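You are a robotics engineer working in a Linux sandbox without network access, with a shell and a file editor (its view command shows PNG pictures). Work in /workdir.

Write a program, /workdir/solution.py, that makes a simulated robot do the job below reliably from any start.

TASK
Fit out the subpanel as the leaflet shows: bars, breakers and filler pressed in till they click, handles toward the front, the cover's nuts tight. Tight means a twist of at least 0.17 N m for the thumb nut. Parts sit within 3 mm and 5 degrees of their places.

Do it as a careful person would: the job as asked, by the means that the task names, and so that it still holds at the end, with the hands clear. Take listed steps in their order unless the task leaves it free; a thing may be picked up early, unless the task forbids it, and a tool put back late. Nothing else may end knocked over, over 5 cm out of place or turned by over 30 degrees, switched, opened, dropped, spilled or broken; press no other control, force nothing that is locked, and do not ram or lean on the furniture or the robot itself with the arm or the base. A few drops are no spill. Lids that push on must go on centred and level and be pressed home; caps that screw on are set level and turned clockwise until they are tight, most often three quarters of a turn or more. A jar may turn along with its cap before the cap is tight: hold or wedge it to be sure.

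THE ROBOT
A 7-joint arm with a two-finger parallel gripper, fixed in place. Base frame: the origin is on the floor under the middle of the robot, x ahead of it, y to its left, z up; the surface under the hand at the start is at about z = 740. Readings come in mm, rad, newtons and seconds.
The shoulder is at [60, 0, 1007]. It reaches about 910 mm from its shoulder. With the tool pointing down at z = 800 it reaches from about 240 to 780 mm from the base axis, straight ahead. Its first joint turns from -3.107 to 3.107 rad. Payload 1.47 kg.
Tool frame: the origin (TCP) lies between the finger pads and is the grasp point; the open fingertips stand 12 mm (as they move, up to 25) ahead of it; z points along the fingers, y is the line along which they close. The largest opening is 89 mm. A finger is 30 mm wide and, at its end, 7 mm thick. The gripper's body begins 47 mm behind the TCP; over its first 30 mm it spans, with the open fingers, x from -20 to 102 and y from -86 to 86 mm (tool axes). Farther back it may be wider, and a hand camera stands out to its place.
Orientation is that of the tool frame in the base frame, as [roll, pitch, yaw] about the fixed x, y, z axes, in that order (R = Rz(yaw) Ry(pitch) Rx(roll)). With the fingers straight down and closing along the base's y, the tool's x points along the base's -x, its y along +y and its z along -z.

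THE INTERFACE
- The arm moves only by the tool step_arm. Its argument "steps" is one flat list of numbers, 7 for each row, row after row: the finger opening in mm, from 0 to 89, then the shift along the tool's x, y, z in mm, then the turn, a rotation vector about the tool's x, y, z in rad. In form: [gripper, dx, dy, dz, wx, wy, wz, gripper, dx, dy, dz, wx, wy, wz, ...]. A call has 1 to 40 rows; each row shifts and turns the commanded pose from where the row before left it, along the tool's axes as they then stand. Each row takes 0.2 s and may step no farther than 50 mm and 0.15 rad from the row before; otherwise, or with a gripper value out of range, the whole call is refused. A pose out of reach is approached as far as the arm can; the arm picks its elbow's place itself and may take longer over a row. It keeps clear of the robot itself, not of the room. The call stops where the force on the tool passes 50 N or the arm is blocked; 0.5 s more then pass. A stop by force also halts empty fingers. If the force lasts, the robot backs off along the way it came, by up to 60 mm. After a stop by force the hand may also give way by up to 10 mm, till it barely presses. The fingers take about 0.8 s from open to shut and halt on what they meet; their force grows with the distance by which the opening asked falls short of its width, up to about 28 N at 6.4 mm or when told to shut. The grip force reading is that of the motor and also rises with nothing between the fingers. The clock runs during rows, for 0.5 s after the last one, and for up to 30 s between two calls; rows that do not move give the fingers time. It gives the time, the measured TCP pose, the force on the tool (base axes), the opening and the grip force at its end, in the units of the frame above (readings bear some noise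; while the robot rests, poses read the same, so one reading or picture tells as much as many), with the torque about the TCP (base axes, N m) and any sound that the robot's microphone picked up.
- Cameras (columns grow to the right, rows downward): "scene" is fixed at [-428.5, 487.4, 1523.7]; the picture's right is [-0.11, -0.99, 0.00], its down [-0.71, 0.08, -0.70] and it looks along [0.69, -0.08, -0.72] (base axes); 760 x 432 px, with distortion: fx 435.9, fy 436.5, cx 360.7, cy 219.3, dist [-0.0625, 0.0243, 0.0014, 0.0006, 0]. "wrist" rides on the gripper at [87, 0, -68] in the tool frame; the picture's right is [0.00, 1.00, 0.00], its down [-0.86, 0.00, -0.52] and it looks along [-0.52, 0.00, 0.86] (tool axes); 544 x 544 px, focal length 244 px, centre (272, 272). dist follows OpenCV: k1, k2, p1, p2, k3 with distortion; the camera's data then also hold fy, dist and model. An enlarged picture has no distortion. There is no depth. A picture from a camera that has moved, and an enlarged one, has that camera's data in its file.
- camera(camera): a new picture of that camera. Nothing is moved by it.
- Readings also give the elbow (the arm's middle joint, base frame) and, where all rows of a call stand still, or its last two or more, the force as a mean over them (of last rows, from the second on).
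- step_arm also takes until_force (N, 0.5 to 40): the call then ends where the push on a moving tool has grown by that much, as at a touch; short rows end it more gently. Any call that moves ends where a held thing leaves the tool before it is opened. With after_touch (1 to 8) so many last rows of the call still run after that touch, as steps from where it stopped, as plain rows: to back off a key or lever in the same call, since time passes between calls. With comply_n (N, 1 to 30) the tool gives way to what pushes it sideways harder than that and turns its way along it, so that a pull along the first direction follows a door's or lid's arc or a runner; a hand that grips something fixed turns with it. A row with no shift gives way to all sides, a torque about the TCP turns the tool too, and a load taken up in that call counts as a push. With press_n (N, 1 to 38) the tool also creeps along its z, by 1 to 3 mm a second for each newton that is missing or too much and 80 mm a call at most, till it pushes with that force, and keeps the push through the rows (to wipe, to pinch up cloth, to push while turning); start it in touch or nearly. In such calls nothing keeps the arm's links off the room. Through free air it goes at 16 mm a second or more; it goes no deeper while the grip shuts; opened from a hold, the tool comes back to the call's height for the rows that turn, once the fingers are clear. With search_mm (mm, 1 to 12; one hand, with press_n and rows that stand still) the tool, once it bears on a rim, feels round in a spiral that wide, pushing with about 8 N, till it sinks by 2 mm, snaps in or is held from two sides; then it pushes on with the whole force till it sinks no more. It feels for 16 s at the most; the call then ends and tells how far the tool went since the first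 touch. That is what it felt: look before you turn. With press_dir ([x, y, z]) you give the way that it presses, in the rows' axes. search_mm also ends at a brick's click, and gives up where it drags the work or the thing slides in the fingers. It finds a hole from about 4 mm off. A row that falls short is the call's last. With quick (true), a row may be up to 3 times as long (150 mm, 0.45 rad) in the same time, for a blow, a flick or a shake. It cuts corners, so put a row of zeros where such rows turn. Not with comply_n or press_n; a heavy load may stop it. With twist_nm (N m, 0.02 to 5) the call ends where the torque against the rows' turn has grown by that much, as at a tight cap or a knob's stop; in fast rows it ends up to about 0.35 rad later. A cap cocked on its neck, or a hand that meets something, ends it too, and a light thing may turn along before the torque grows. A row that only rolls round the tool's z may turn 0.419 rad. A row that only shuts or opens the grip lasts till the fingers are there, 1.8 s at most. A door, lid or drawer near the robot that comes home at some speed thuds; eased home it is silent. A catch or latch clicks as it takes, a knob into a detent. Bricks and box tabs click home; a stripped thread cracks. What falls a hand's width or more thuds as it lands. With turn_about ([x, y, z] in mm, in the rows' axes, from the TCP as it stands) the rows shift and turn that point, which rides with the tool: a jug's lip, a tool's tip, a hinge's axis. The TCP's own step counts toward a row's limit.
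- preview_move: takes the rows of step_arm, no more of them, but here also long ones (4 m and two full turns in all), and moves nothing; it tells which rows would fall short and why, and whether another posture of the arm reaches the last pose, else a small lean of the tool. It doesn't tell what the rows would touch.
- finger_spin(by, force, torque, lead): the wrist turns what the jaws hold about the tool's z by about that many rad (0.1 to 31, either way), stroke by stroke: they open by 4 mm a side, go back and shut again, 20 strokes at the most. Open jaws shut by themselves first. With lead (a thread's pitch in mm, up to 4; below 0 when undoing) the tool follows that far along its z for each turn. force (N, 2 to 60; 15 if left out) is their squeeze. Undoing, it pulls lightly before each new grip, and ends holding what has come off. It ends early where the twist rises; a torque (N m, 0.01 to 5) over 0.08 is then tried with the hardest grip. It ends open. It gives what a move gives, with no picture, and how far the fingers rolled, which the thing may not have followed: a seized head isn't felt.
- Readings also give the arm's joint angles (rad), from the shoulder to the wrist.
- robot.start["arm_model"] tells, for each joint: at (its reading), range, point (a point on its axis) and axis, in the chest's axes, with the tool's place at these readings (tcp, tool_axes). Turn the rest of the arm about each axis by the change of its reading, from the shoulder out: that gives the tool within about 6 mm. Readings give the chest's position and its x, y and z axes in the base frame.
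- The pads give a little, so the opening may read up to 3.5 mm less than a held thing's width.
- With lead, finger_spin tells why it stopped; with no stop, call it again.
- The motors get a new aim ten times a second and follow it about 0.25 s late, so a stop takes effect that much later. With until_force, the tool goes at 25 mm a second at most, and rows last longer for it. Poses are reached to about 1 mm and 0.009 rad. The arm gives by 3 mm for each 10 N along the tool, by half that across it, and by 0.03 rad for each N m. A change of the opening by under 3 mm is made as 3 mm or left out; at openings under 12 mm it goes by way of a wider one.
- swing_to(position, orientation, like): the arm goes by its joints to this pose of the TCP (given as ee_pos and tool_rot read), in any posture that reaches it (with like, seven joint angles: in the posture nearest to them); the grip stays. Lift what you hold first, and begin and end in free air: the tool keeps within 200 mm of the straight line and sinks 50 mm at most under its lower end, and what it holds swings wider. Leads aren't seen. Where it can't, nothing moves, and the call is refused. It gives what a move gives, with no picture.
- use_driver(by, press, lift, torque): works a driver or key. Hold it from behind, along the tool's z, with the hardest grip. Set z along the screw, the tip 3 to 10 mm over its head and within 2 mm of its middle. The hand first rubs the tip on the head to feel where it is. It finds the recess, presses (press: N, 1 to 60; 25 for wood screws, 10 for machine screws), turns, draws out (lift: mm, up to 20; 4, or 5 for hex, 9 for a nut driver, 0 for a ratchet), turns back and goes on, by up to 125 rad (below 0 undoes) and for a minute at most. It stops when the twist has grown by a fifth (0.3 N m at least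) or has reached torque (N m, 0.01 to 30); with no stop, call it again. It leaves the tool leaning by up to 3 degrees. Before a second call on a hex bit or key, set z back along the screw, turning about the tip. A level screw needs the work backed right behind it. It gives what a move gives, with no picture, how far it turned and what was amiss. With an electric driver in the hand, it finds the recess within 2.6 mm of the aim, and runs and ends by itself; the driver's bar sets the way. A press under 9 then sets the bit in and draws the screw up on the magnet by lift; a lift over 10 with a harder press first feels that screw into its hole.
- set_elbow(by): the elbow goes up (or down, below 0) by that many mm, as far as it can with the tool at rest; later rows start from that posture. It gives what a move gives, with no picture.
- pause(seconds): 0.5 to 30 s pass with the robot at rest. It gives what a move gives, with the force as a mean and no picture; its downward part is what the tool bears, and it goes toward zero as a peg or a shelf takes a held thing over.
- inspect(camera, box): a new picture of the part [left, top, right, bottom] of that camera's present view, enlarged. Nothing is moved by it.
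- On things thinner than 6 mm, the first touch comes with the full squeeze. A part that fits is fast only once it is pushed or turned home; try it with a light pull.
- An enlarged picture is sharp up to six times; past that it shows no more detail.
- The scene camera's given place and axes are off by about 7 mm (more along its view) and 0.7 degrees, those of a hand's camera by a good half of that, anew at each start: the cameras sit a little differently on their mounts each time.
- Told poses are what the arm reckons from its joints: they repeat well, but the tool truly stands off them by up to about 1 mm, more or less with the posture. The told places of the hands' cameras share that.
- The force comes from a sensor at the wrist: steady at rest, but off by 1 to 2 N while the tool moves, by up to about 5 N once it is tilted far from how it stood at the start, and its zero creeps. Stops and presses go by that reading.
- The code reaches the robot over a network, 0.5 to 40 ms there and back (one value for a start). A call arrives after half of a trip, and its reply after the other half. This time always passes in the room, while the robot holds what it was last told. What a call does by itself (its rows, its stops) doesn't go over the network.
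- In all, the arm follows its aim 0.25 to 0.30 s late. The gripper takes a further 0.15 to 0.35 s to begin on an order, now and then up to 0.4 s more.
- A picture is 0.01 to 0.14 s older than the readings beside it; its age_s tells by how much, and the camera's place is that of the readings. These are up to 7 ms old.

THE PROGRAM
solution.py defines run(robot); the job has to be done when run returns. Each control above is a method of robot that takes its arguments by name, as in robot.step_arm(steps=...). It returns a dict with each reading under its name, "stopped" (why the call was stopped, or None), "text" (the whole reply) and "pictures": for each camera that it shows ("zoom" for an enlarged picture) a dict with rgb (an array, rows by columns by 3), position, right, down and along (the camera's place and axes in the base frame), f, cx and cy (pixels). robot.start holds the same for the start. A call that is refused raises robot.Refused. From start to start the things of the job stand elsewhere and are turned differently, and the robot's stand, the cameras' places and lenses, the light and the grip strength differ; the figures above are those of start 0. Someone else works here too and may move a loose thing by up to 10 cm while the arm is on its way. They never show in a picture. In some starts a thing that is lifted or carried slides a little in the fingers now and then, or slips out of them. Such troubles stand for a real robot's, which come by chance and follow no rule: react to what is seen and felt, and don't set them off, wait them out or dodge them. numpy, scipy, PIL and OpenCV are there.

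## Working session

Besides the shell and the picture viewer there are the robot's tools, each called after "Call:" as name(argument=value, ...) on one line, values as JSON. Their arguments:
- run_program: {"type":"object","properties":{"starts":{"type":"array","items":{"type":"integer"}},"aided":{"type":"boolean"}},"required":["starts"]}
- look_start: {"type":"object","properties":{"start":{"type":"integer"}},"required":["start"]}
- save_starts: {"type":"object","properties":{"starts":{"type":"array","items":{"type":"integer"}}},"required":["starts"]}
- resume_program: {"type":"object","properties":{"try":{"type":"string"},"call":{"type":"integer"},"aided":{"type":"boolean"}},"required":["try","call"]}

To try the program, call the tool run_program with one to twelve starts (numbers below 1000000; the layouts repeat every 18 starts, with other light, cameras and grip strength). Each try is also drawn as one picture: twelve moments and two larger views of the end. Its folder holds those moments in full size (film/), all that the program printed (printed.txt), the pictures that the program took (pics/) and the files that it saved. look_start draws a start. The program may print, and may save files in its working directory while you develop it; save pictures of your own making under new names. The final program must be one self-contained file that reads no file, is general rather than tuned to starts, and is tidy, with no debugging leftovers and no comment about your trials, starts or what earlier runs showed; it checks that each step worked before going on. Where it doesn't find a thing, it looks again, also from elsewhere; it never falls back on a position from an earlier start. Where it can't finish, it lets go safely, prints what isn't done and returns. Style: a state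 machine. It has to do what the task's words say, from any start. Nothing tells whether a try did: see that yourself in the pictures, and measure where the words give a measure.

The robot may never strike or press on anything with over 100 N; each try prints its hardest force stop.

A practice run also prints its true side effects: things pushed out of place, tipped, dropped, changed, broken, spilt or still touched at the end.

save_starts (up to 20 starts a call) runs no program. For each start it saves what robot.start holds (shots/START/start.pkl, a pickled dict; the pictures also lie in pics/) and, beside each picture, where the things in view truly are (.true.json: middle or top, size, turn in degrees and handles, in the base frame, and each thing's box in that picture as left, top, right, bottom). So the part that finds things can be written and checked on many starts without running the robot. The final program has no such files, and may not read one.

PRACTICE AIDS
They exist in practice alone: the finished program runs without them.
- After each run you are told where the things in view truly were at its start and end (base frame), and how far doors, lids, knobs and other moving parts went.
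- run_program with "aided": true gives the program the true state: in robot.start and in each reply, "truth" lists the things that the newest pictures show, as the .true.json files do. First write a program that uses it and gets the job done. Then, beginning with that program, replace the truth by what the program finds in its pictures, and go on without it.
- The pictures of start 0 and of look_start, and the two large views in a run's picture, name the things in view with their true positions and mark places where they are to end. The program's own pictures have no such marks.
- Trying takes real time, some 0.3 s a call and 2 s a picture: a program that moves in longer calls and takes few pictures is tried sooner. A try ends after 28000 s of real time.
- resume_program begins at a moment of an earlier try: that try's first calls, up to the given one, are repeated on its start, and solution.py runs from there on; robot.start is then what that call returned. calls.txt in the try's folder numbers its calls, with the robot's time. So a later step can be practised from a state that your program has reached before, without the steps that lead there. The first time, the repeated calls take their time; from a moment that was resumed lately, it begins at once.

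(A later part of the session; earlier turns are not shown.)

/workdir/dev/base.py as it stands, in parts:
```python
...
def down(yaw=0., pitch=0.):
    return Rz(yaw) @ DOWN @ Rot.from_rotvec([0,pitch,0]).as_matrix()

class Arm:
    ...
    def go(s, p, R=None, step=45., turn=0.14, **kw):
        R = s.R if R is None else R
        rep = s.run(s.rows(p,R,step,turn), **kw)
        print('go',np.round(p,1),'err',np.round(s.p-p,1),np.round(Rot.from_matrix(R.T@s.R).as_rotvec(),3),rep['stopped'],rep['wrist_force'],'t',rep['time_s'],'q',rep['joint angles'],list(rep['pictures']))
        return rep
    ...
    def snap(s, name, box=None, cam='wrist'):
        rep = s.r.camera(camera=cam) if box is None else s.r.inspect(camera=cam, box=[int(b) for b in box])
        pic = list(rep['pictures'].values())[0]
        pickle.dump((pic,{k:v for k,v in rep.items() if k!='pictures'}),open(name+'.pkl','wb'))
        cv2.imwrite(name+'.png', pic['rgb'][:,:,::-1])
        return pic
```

Call:
run_program(starts=[1], aided=true)

```text
start 1: the program ran to its end; ended at 7 s after 9 calls; force stops 0; side effects: none; picture: runs/003_start1/film.png
truly, at the start (base frame, mm): panel cover middle [450.0, 295.0, 769.0], turned -180.0 degrees; terminal bar middle [297.0, 58.0, 745.0], turned 139.0 degrees; terminal bar middle [301.0, -91.0, 745.0], turned -19.0 degrees; double breaker middle [578.0, -372.0, 774.0], turned -68.0 degrees; arc fault breaker middle [392.0, -185.0, 774.0], turned -93.0 degrees; single breaker middle [462.0, -240.0, 774.0], turned -93.0 degrees; ground fault breaker middle [308.0, -377.0, 752.0], turned -45.0 degrees; single breaker middle [448.0, -318.0, 774.0], turned -90.0 degrees; arc fault breaker middle [581.0, -220.0, 752.0], turned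 -121.0 degrees; filler plate middle [474.0, -452.0, 750.0], turned -29.0 degrees; thumb nut middle [279.0, -208.0, 747.0], turned -79.0 degrees; thumb nut middle [288.0, -149.0, 747.0], turned -155.0 degrees
truly, at the end (base frame, mm): panel cover middle [450.0, 295.0, 769.0], turned -180.0 degrees; terminal bar middle [297.0, 58.0, 745.0], turned 139.0 degrees; terminal bar middle [301.0, -91.0, 745.0], turned -19.0 degrees; double breaker middle [578.0, -372.0, 774.0], turned -68.0 degrees; arc fault breaker middle [392.0, -185.0, 774.0], turned -93.0 degrees; single breaker middle [462.0, -240.0, 774.0], turned -93.0 degrees; ground fault breaker middle [308.0, -377.0, 752.0], turned -45.0 degrees; single breaker middle [448.0, -318.0, 774.0], turned -90.0 degrees; arc fault breaker middle [581.0, -220.0, 752.0], turned -121.0 degrees; filler plate middle [474.0, -452.0, 750.0], turned -29.0 degrees; thumb nut middle [279.0, -208.0, 747.0], turned -79.0 degrees; thumb nut middle [288.0, -149.0, 747.0], turned -155.0 degrees; subpanel leaflet middle [737.0, 148.0, 873.0], turned -97.0 degrees
lt': 90, 'foot_top_z': [740.0, 750.0]}, {'name': 'double breaker', 'centre': [578.0, -372.0, 774.0], 'size': [50.0, 74.0, 68.0], 'yaw': -68.0, 'tilt': 0, 'foot_top_z': [740.0, 807.0]}, {'name': 'arc fault breaker', 'centre': [392.0, -185.0, 774.0], 'size': [25.0, 74.0, 68.0], 'yaw': -93.0, 'tilt': 0, 'foot_top_z': [740.0, 807.0]}, {'name': 'single breaker', 'centre': [462.0, -240.0, 774.0], 'size': [25.0, 74.0, 68.0], 'yaw': -93.0, 'tilt': 0, 'foot_top_z': [740.0, 807.0]}, {'name': 'ground fault breaker', 'centre': [308.0, -377.0, 752.0], 'size': [25.0, 74.0, 68.0], 'yaw': -45.0, 'tilt': 90, 'foot_top_z': [740.0, 765.0]}, {'name': 'single breaker', 'centre': [448.0, -318.0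, 774.0], 'size': [25.0, 74.0, 68.0], 'yaw': -90.0, 'tilt': 0, 'foot_top_z': [740.0, 807.0]}, {'name': 'arc fault breaker', 'centre': [581.0, -220.0, 752.0], 'size': [25.0, 74.0, 68.0], 'yaw': -121.0, 'tilt': 90, 'foot_top_z': [740.0, 765.0]}, {'name': 'filler plate', 'centre': [474.0, -452.0, 750.0], 'size': [24.0, 52.0, 20.0], 'yaw': -29.0, 'tilt': 0, 'foot_top_z': [740.0, 760.0]}, {'name': 'thumb nut', 'centre': [279.0, -208.0, 747.0], 'size': [25.0, 25.0, 15.0], 'yaw': -79.0, 'tilt': 0, 'foot_top_z': [740.0, 755.0]}, {'name': 'thumb nut', 'centre': [288.0, -149.0, 747.0], 'size': [25.0, 25.0, 15.0], 'yaw': -155.0, 'tilt': 0, 'foot_top_z': [740.0, 755.0]}]
go [ 480  130 1080] err [-0.5  1.1 -0.5] [ 0.005  0.007 -0.001] None [-0.5, 0.9, 1.1] t 1.7 q [1.388, -0.679, -0.761, 2.248, -0.805, 1.15, -2.229] []
time_s: 1.7
ee_pos: [479.5, 131.1, 1079.5]
tool_rot: [-3.136, 0.443, -3.141]
wrist_force: [-0.5, 0.9, 1.1]
moment: [-0.09, -0.03, -0.06]
finger_gap: 88.8
finger_force: 0.1
joint angles: [1.388, -0.679, -0.761, 2.248, -0.805, 1.15, -2.229]
elbow: [67.9, -159.1, 1259.0]
joints allow a turn about the tool's z of: [6.109, -1.047]
chest position: [0.1, 0.1, 1007.0]
chest axes: [[1.0, 0.0001, 0.0], [-0.0001, 1.0, 0.0], [0.0, 0.0, 1.0]]
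go [ 480 -220 1080] err [ 1.5 -0.4 -1.2] [-0.004 -0.001 -0.001] None [-0.5, 0.5, 0.5] t 4.7 q [1.063, -1.138, -1.025, 2.096, -1.002, 1.328, -2.934] []
go [500   0 960] err [ 0.  -1.2  0.7] [-0.002 -0.004  0.003] None [0.2, -0.2, 0.0] t 7.3 q [1.883, -0.737, -1.538, 1.859, -0.628, 1.592, -2.618] []
{'position': array([ 431.7,   -1.9, 1047.1]), 'right': array([0.0045, 1.    , 0.001 ]), 'down': array([ 0.9557, -0.0045,  0.2944]), 'along': array([ 2.944e-01, -5.000e-04, -9.557e-01]), 'f': 488.9, 'cx': 272.0, 'cy': 272.0, 'age_s': 0.029, 'rgb': (544, 544, 3)}
taken
```

```bash
cd /workdir; ls -R runs/003_start1; cat runs/003_start1/calls.txt
```

```text
runs/003_start1:
box.pkl
box.png
boxz.pkl
boxz.png
calls.txt
film
film.png
leaf.pkl
leaf.png
leafz.pkl
leafz.png
pics
printed.txt
sched.pkl
sched.png
solution.py

runs/003_start1/film:
00_0s.png
01_0s.png
02_0s.png
03_7s.png
04_7s.png
05_7s.png
06_7s.png
07_7s.png
08_7s.png
09_7s.png
10_7s.png
11_7s.png

runs/003_start1/pics:
000_scene.json
000_scene.png
000_wrist.json
000_wrist.png
002_wrist.json
002_wrist.png
003_zoom.json
003_zoom.png
005_wrist.json
005_wrist.png
008_wrist.json
008_wrist.png
009_zoom.json
009_zoom.png
010_wrist.json
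010_wrist.png
1 1.7 s step_arm
2 1.7 s camera
3 1.7 s inspect
4 4.7 s step_arm
5 4.7 s camera
6 7.3 s step_arm
7 7.3 s camera
8 7.3 s inspect
9 7.3 s camera
```

View /workdir/runs/003_start1/leaf.png

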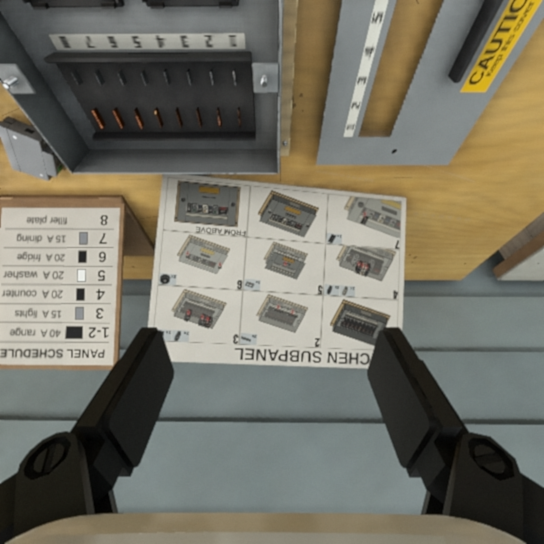

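View /workdir/runs/003_start1/boxz.png

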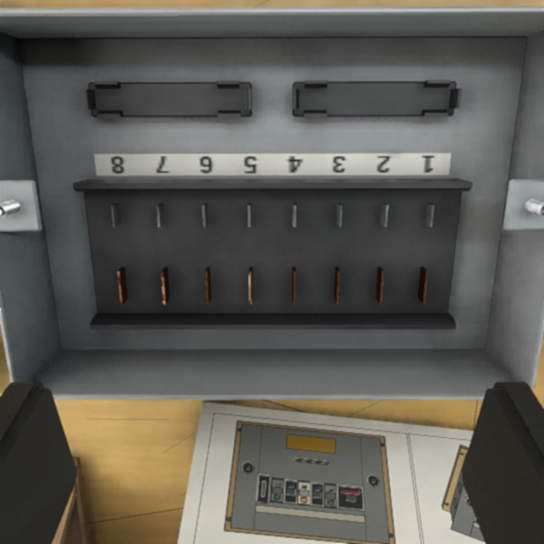

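```bash
cd /workdir && cat > dev/e1.py <<'EOF'
def run(robot):
    a = Arm(robot)
    r=a.go([480,130,1080], down(0,-0.45))
    for i,(x,y) in enumerate([(360,325),(283,320),(198,315),(362,268),(285,263),(202,260),(370,215),(290,212),(207,207)]):
        a.snap(f'L{i}',[x-46,y-46,x+46,y+46])
    a.snap('S',[0,190,180,370])
EOF
cat dev/base.py dev/e1.py > solution.py
```

```text
(no output)
```

Call:
run_program(starts=[1])

```text
start 1: the program ran to its end; ended at 2 s after 11 calls; force stops 0; side effects: none; picture: runs/004_start1/film.png
truly, at the start (base frame, mm): panel cover middle [450.0, 295.0, 769.0], turned -180.0 degrees; terminal bar middle [297.0, 58.0, 745.0], turned 139.0 degrees; terminal bar middle [301.0, -91.0, 745.0], turned -19.0 degrees; double breaker middle [578.0, -372.0, 774.0], turned -68.0 degrees; arc fault breaker middle [392.0, -185.0, 774.0], turned -93.0 degrees; single breaker middle [462.0, -240.0, 774.0], turned -93.0 degrees; ground fault breaker middle [308.0, -377.0, 752.0], turned -45.0 degrees; single breaker middle [448.0, -318.0, 774.0], turned -90.0 degrees; arc fault breaker middle [581.0, -220.0, 752.0], turned -121.0 degrees; filler plate middle [474.0, -452.0, 750.0], turned -29.0 degrees; thumb nut middle [279.0, -208.0, 747.0], turned -79.0 degrees; thumb nut middle [288.0, -149.0, 747.0], turned -155.0 degrees
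truly, at the end (base frame, mm): panel cover middle [450.0, 295.0, 769.0], turned -180.0 degrees; terminal bar middle [297.0, 58.0, 745.0], turned 139.0 degrees; terminal bar middle [301.0, -91.0, 745.0], turned -19.0 degrees; double breaker middle [578.0, -372.0, 774.0], turned -68.0 degrees; arc fault breaker middle [392.0, -185.0, 774.0], turned -93.0 degrees; single breaker middle [462.0, -240.0, 774.0], turned -93.0 degrees; ground fault breaker middle [308.0, -377.0, 752.0], turned -45.0 degrees; single breaker middle [448.0, -318.0, 774.0], turned -90.0 degrees; arc fault breaker middle [581.0, -220.0, 752.0], turned -121.0 degrees; filler plate middle [474.0, -452.0, 750.0], turned -29.0 degrees; thumb nut middle [279.0, -208.0, 747.0], turned -79.0 degrees; thumb nut middle [288.0, -149.0, 747.0], turned -155.0 degrees; subpanel leaflet middle [737.0, 148.0, 873.0], turned -97.0 degrees
go [ 480  130 1080] err [-0.5  1.1 -0.5] [ 0.005  0.007 -0.001] None [-0.5, 0.9, 1.1] t 1.7 q [1.388, -0.679, -0.761, 2.248, -0.805, 1.15, -2.229] []
```

```bash
cd /workdir; d=$(ls -d runs/*_start1 | tail -1); python3 -c "
from PIL import Image
im=Image.new('RGB',(544*3,544*3))
for j in range(9):
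    im.paste(Image.open(f'$d/L{j}.png').rotate(180),((j%3)*544,(j//3)*544))
im.save('/tmp/leaf.png')
"
```

```text
(no output)
```

View /tmp/leaf.png

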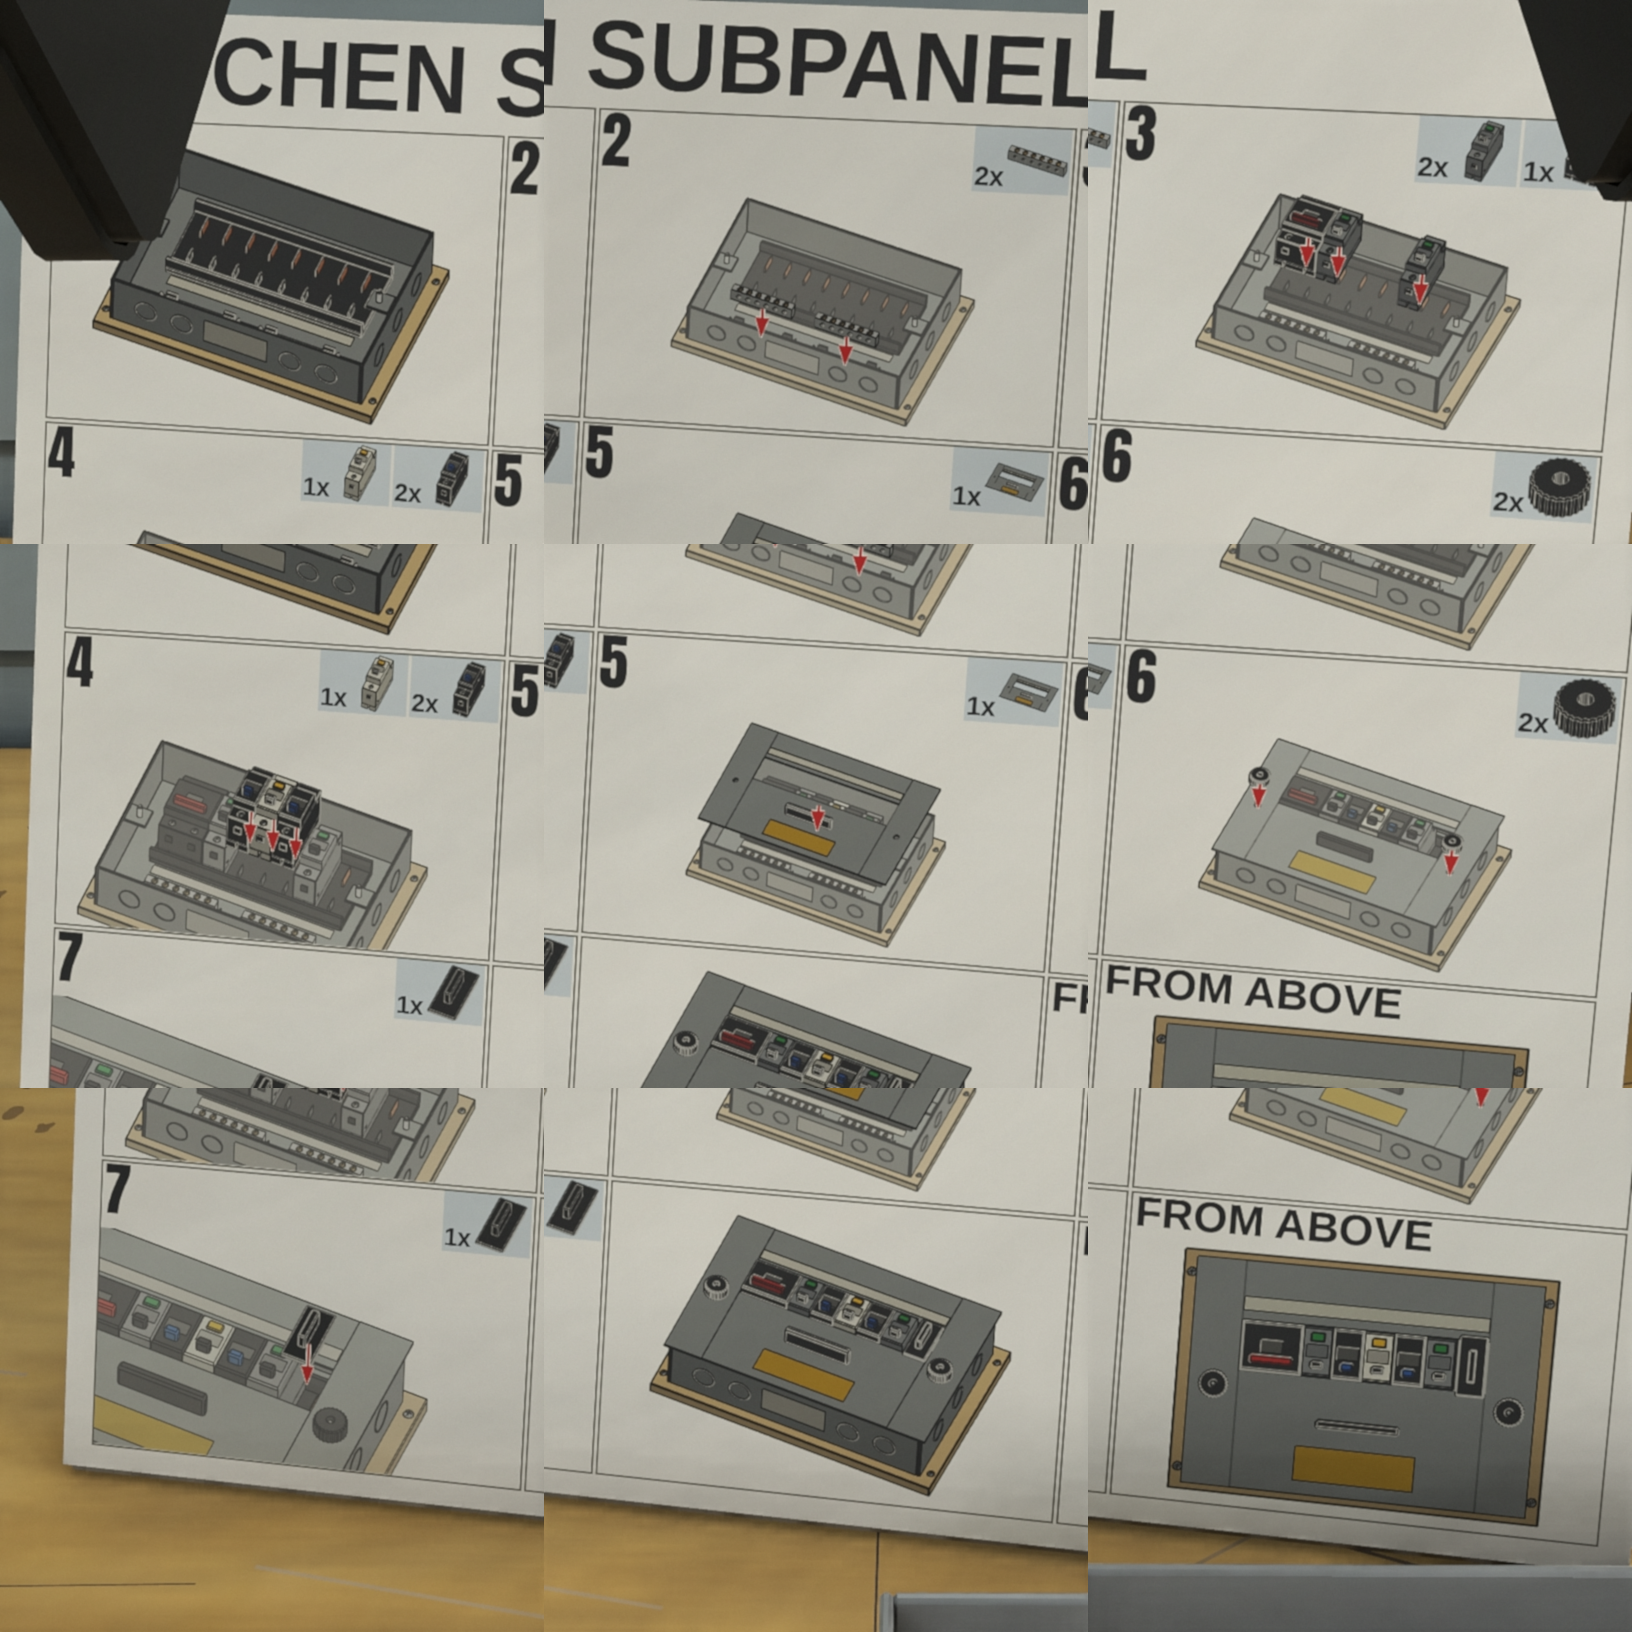

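```bash
cd /workdir; python3 -c "
from PIL import Image
im=Image.new('RGB',(570*3,324*4))
for j in range(12):
    im.paste(Image.open(f'/workdir/shots/{6+j}/pics/000_scene.png').resize((570,324),Image.LANCZOS),((j%3)*570,(j//3)*324))
im.save(f'/tmp/sc1.png')
"
```

```text
(no output)
```

View /tmp/sc1.png

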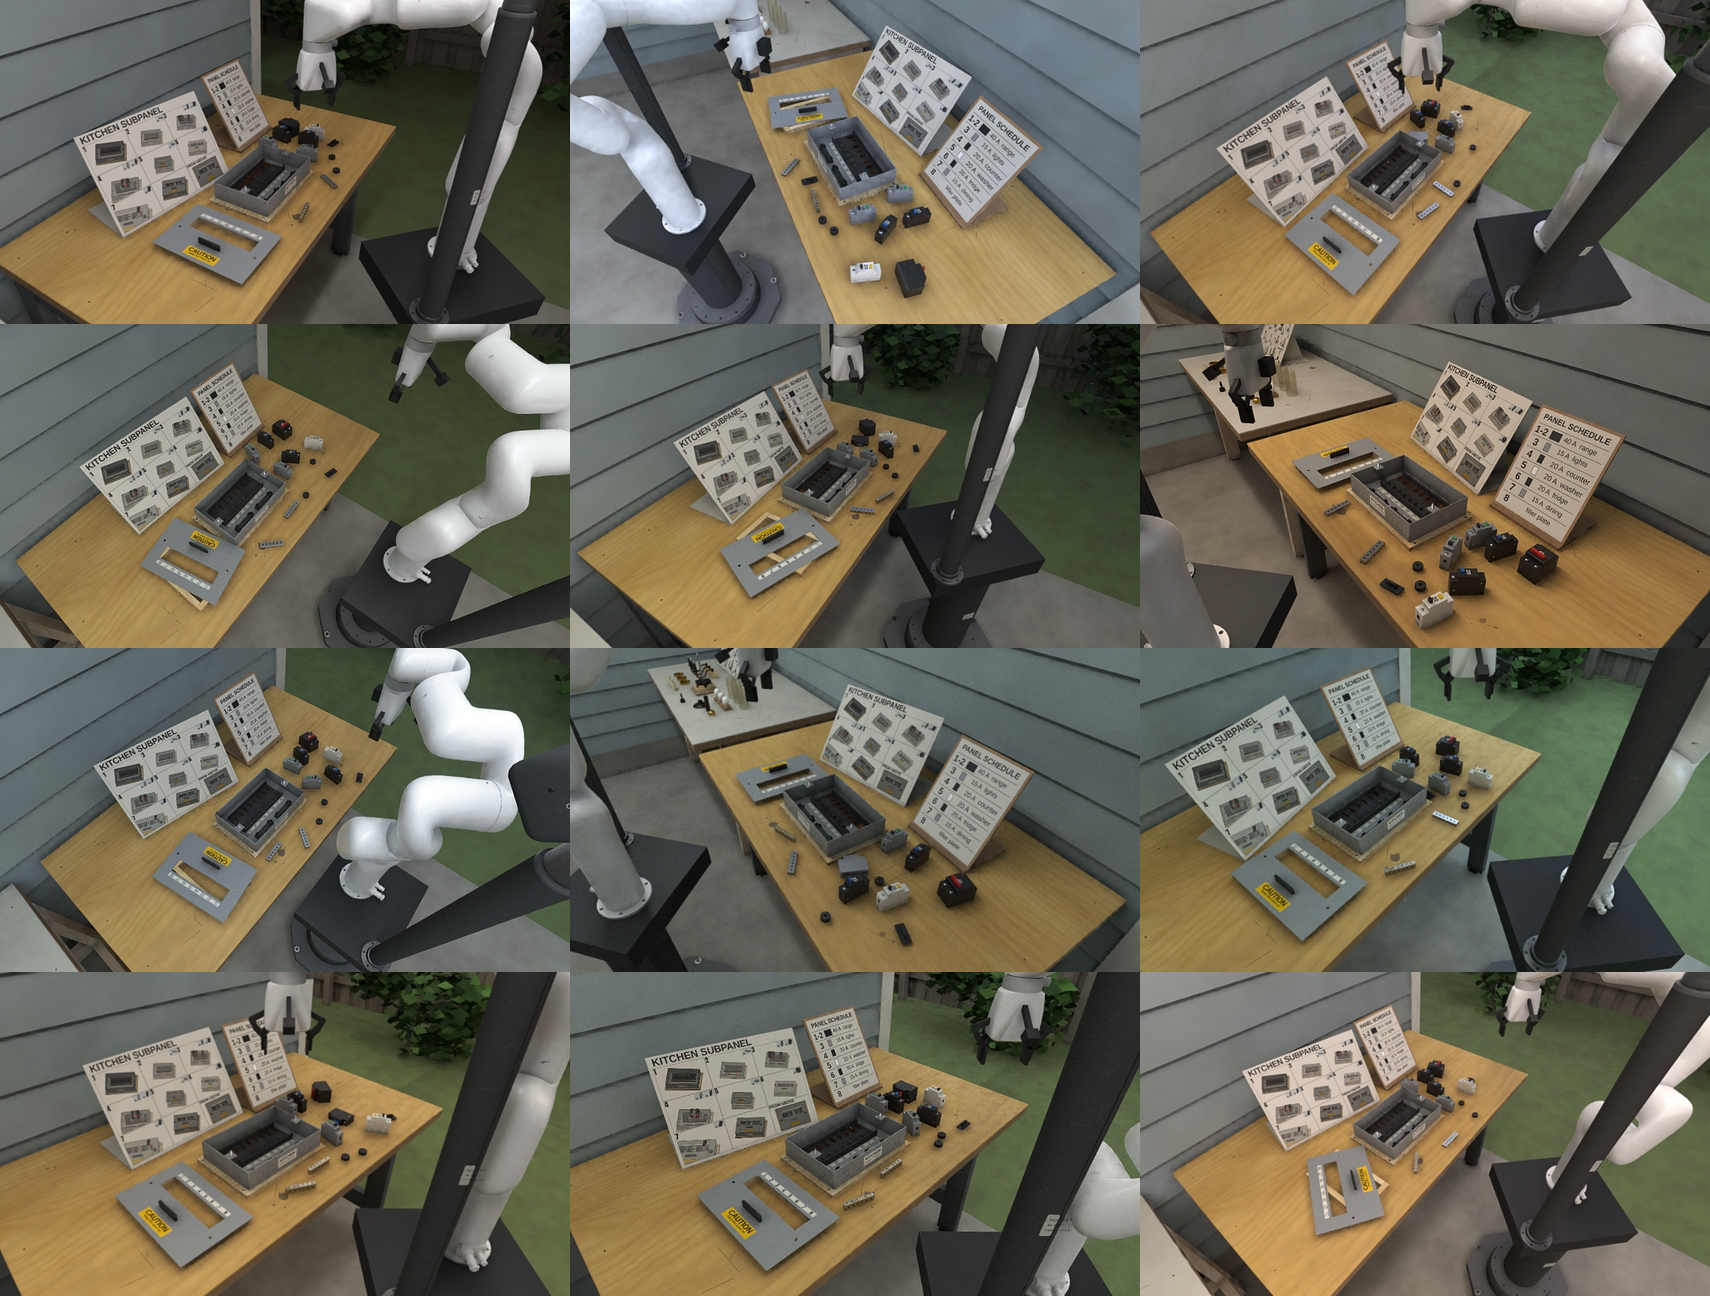

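```bash
cd /workdir && cat >> dev/base.py <<'EOF'

CAM_P = np.array([87.,0,-68.]); CAM_PITCH=0.545
def project(pic, P):
    d = np.asarray(P,float)-pic['position']
    z = d@pic['along']
    return np.stack([pic['cx']+pic['f']*(d@pic['right'])/z, pic['cy']+pic['f']*(d@pic['down'])/z],-1)
def view(a, name, target, dist, yaw=0., lean=0., size=120., go=True):
    """camera at dist from the target, leaning forward by lean"""
    R = down(yaw, CAM_PITCH-lean)
    along = R@np.array([-np.sin(CAM_PITCH),0,np.cos(CAM_PITCH)])
    p = np.asarray(target,float)-dist*along-R@CAM_P
    if go: a.go(p,R)
    h = max(46,244.4*size/2/dist)
    return a.snap(name,[272-h,272-h,272+h,272+h])
EOF
cat > dev/e1.py <<'EOF'
def run(robot):
    a = Arm(robot)
    view(a,'gf_top',[308,-377,760],220,-0.8,0,110)
    view(a,'gf_obl',[330,-377,760],260,-0.8,0.6,130)
    view(a,'s_top',[455,-280,790],220,0,0,150)
    view(a,'s_obl',[455,-280,780],260,0,0.8,150)
    view(a,'af_top',[392,-185,790],220,0,0,100)
    view(a,'af_obl',[392,-185,780],260,-0.6,0.7,100)
    view(a,'d_top',[578,-372,790],260,0,0,110)
    view(a,'d_obl',[578,-372,780],260,-0.8,0.8,120)
    view(a,'f_top',[474,-452,750],220,-0.6,0,80)
    view(a,'f_obl',[474,-452,750],260,-0.9,0.8,80)
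    view(a,'afl_top',[581,-220,760],280,0,0,110)
    view(a,'nut_top',[284,-178,750],220,0,0,100)
    view(a,'bar_top',[301,-91,750],220,0,0,100)
    view(a,'bar_obl',[301,-91,750],260,-1.2,0.6,100)
    view(a,'cov_top',[450,295,760],300,0,0,340)
    view(a,'cov_obl',[450,295,760],330,0.3,0.6,340)
    view(a,'box_top',[480,0,760],300,0,0,340)
    view(a,'box_topL',[480,75,760],250,0,0,200)
    view(a,'box_topR',[480,-75,760],250,0,0,200)
    view(a,'box_oblL',[480,60,760],280,1.0,0.5,200)
    view(a,'box_oblR',[480,-60,760],280,-1.0,0.5,200)
    view(a,'box_obl',[480,0,760],300,0,0.6,320)
EOF
cat dev/base.py dev/e1.py > solution.py
cat > dev/mont.py <<'EOF'
import sys,glob,os
from PIL import Image, ImageDraw
def mont(files,cols,size=544,out='/tmp/m.png'):
    rows=(len(files)+cols-1)//cols
    ims=[Image.open(f) for f in files]
    h=int(size*ims[0].size[1]/ims[0].size[0])
    im=Image.new('RGB',(size*cols,h*rows))
    for j,(f,i) in enumerate(zip(files,ims)):
        i=i.convert('RGB').resize((size,int(size*i.size[1]/i.size[0])),Image.LANCZOS); ImageDraw.Draw(i).text((3,3),os.path.basename(f),fill=(255,0,255))
        im.paste(i,((j%cols)*size,(j//cols)*h))
    im.save(out)
if __name__=='__main__':
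    mont(sys.argv[3:],int(sys.argv[1]),int(sys.argv[2]))
EOF
```

```text
(no output)
```

Call:
run_program(starts=[1])

```text
start 1: the program ran to its end; ended at 44 s after 44 calls; force stops 0; side effects: none; picture: runs/005_start1/film.png
truly, at the start (base frame, mm): panel cover middle [450.0, 295.0, 769.0], turned -180.0 degrees; terminal bar middle [297.0, 58.0, 745.0], turned 139.0 degrees; terminal bar middle [301.0, -91.0, 745.0], turned -19.0 degrees; double breaker middle [578.0, -372.0, 774.0], turned -68.0 degrees; arc fault breaker middle [392.0, -185.0, 774.0], turned -93.0 degrees; single breaker middle [462.0, -240.0, 774.0], turned -93.0 degrees; ground fault breaker middle [308.0, -377.0, 752.0], turned -45.0 degrees; single breaker middle [448.0, -318.0, 774.0], turned -90.0 degrees; arc fault breaker middle [581.0, -220.0, 752.0], turned -121.0 degrees; filler plate middle [474.0, -452.0, 750.0], turned -29.0 degrees; thumb nut middle [279.0, -208.0, 747.0], turned -79.0 degrees; thumb nut middle [288.0, -149.0, 747.0], turned -155.0 degrees
truly, at the end (base frame, mm): panel cover middle [450.0, 295.0, 769.0], turned -180.0 degrees; terminal bar middle [297.0, 58.0, 745.0], turned 139.0 degrees; terminal bar middle [301.0, -91.0, 745.0], turned -19.0 degrees; double breaker middle [578.0, -372.0, 774.0], turned -68.0 degrees; arc fault breaker middle [392.0, -185.0, 774.0], turned -93.0 degrees; single breaker middle [462.0, -240.0, 774.0], turned -93.0 degrees; ground fault breaker middle [308.0, -377.0, 752.0], turned -45.0 degrees; single breaker middle [448.0, -318.0, 774.0], turned -90.0 degrees; arc fault breaker middle [581.0, -220.0, 752.0], turned -121.0 degrees; filler plate middle [474.0, -452.0, 750.0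], turned -29.0 degrees; thumb nut middle [279.0, -208.0, 747.0], turned -79.0 degrees; thumb nut middle [288.0, -149.0, 747.0], turned -155.0 degrees; subpanel leaflet middle [737.0, 148.0, 873.0], turned -97.0 degrees
-2.103] []
go [ 617.1 -372.   946.7] err [-70.   56.6  -5.8] [-0.031 -0.168  0.148] None [0.3, -0.1, -0.2] t 14.2 q [2.124, -1.381, -1.255, 0.925, -1.613, 2.313, -3.06] []
go [ 518.7 -310.9  917.3] err [-0.7 -1.  -0.4] [-0.006  0.002  0.007] None [-0.2, 0.1, 0.3] t 16.2 q [1.499, -1.707, -1.126, 1.953, -1.768, 1.902, -2.138] []
go [ 506.3 -474.1  866.7] err [ 2.6 41.5 14.4] [-0.003 -0.204  0.049] None [0.3, -0.6, -0.1] t 18.0 q [2.225, -1.403, -1.309, 0.351, -1.749, 2.159, -3.056] []
go [ 421.1 -385.3  887.3] err [0.3 0.2 0.3] [0.002 0.002 0.003] None [-0.3, 0.3, 0.4] t 20.0 q [1.154, -1.712, -1.213, 2.086, -1.737, 1.805, -2.222] []
go [ 620.1 -220.   936.7] err [-28.3 -21.8  -6.9] [-0.018 -0.101  0.125] None [0.7, -0.6, -0.1] t 22.2 q [2.409, -1.306, -1.478, 0.663, -1.489, 2.279, -3.061] []
go [ 323.1 -178.   866.7] err [ 0.3 -0.5 -0.8] [ 0.004 -0.002 -0.   ] None [1.1, -0.5, -0.1] t 24.2 q [1.473, -1.721, -1.227, 2.143, -1.169, 2.407, -2.482] []
go [340.1 -91.  866.7] err [0.7 0.4 0.4] [-0.002  0.001 -0.003] None [0.2, -0.6, -0.3] t 25.4 q [1.632, -1.698, -1.257, 2.185, -1.049, 2.295, -2.244] []
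go [280.6 -38.6 901.5] err [ 0.2 -0.1 -0.5] [ 0.001 -0.003  0.007] None [-0.1, 0.3, 0.1] t 28.0 q [1.159, -1.689, -0.918, 2.817, -1.028, 1.908, -1.063] []
go [489.1 295.  956.7] err [-0.1  0.4  1.4] [-0.003  0.007 -0.001] None [1.2, -0.3, -0.1] t 30.6 q [2.936, -1.311, -1.424, 1.143, -0.867, 2.073, -1.97] []
go [358.5 266.7 969.2] err [-1.3 -0.5 -0.5] [-0.002 -0.008 -0.001] None [-0.4, -0.3, 0.4] t 32.1 q [2.436, -1.321, -1.077, 2.225, -1.126, 1.77, -1.815] []
go [519.1   0.  956.7] err [0.6 0.9 0.4] [-0.001  0.007 -0.005] None [0.5, -0.3, -0.4] t 34.1 q [2.327, -1.339, -1.328, 1.351, -0.995, 2.285, -2.36] []
go [519.1  75.  906.7] err [ 0.8 -0.5 -0.4] [0.013 0.001 0.007] None [0.7, -0.7, -0.1] t 35.1 q [2.421, -1.401, -1.396, 1.431, -1.004, 2.152, -2.234] []
go [519.1 -75.  906.7] err [ 0.4  0.1 -1. ] [-0.007 -0.006 -0.003] None [0.9, -0.3, 0.0] t 36.5 q [2.166, -1.403, -1.377, 1.431, -1.108, 2.241, -2.515] []
go [452.8  17.6 933.9] err [-0.5  0.2  0.3] [ 0.001 -0.005  0.003] None [-0.2, 0.2, 0.0] t 38.7 q [2.023, -1.782, -0.963, 2.203, -1.37, 2.222, -3.058] []
go [452.8 -17.6 933.9] err [ 0.5 -0.7 -0.3] [0.008 0.    0.001] None [-0.3, -0.3, 0.1] t 42.3 q [1.787, -1.621, -1.068, 2.206, -1.248, 1.993, -1.222] []
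go [401.2   0.  944.5] err [ 0.5  0.7 -0.5] [-0.002 -0.003 -0.007] None [-0.2, -0.1, 0.0] t 44.5 q [1.73, -1.7, -0.958, 2.421, -1.225, 2.035, -2.101] []
```

```bash
cd /workdir; d=$(ls -d runs/*_start1 | tail -1); cd $d; python3 /workdir/dev/mont.py 3 544 gf_top.png gf_obl.png s_top.png s_obl.png af_top.png af_obl.png d_top.png d_obl.png afl_top.png
```

```text
(no output)
```

View /tmp/m.png

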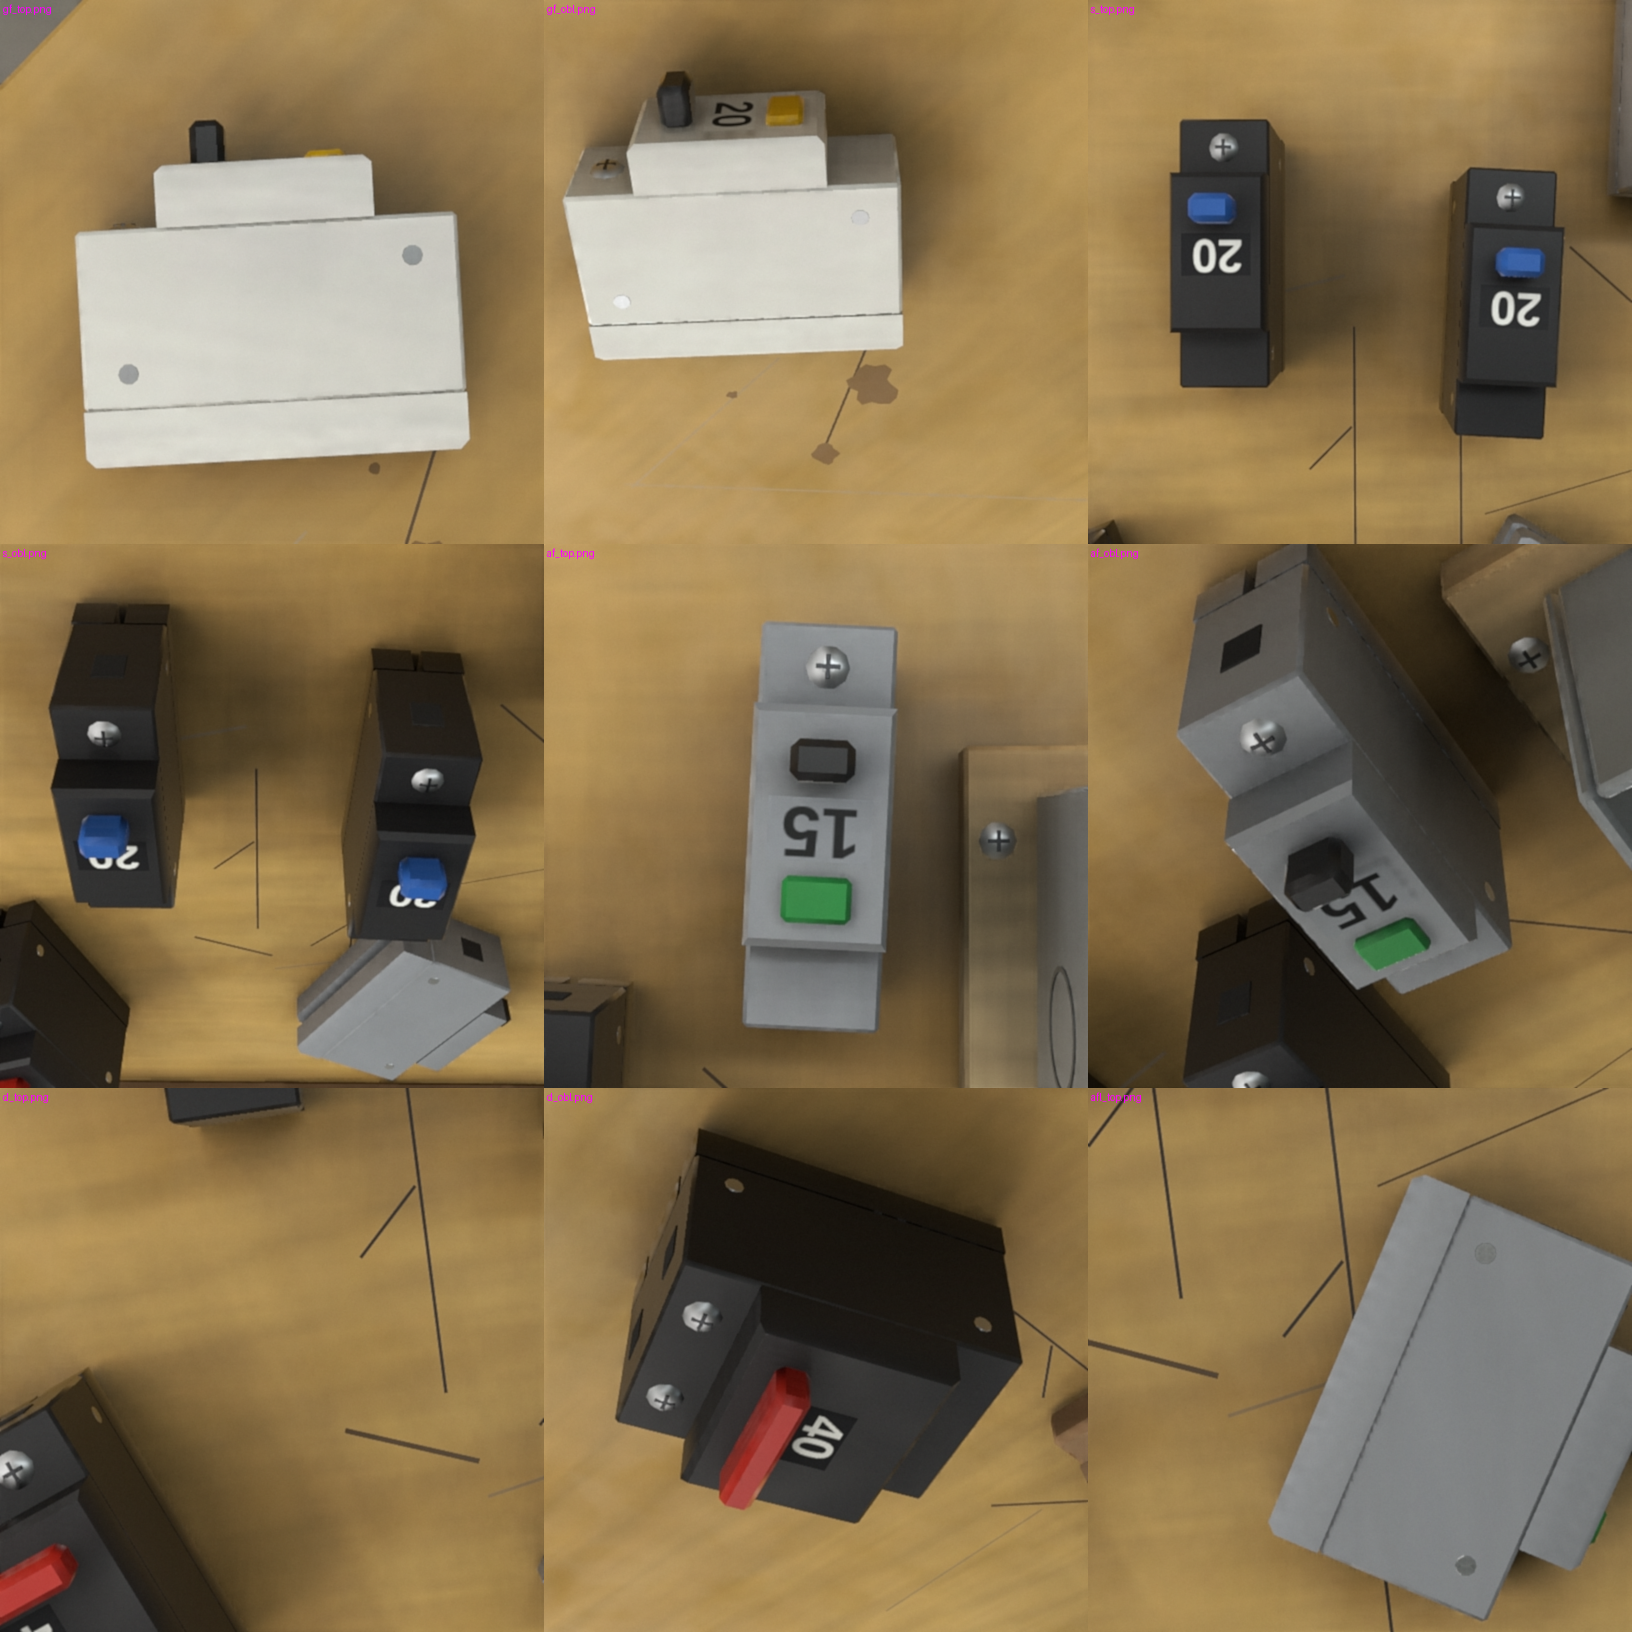

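```bash
cd /workdir; d=$(ls -d runs/*_start1 | tail -1); cd $d; python3 /workdir/dev/mont.py 3 544 f_obl.png nut_top.png bar_top.png bar_obl.png cov_top.png cov_obl.png box_top.png box_oblL.png box_oblR.png
```

```text
(no output)
```

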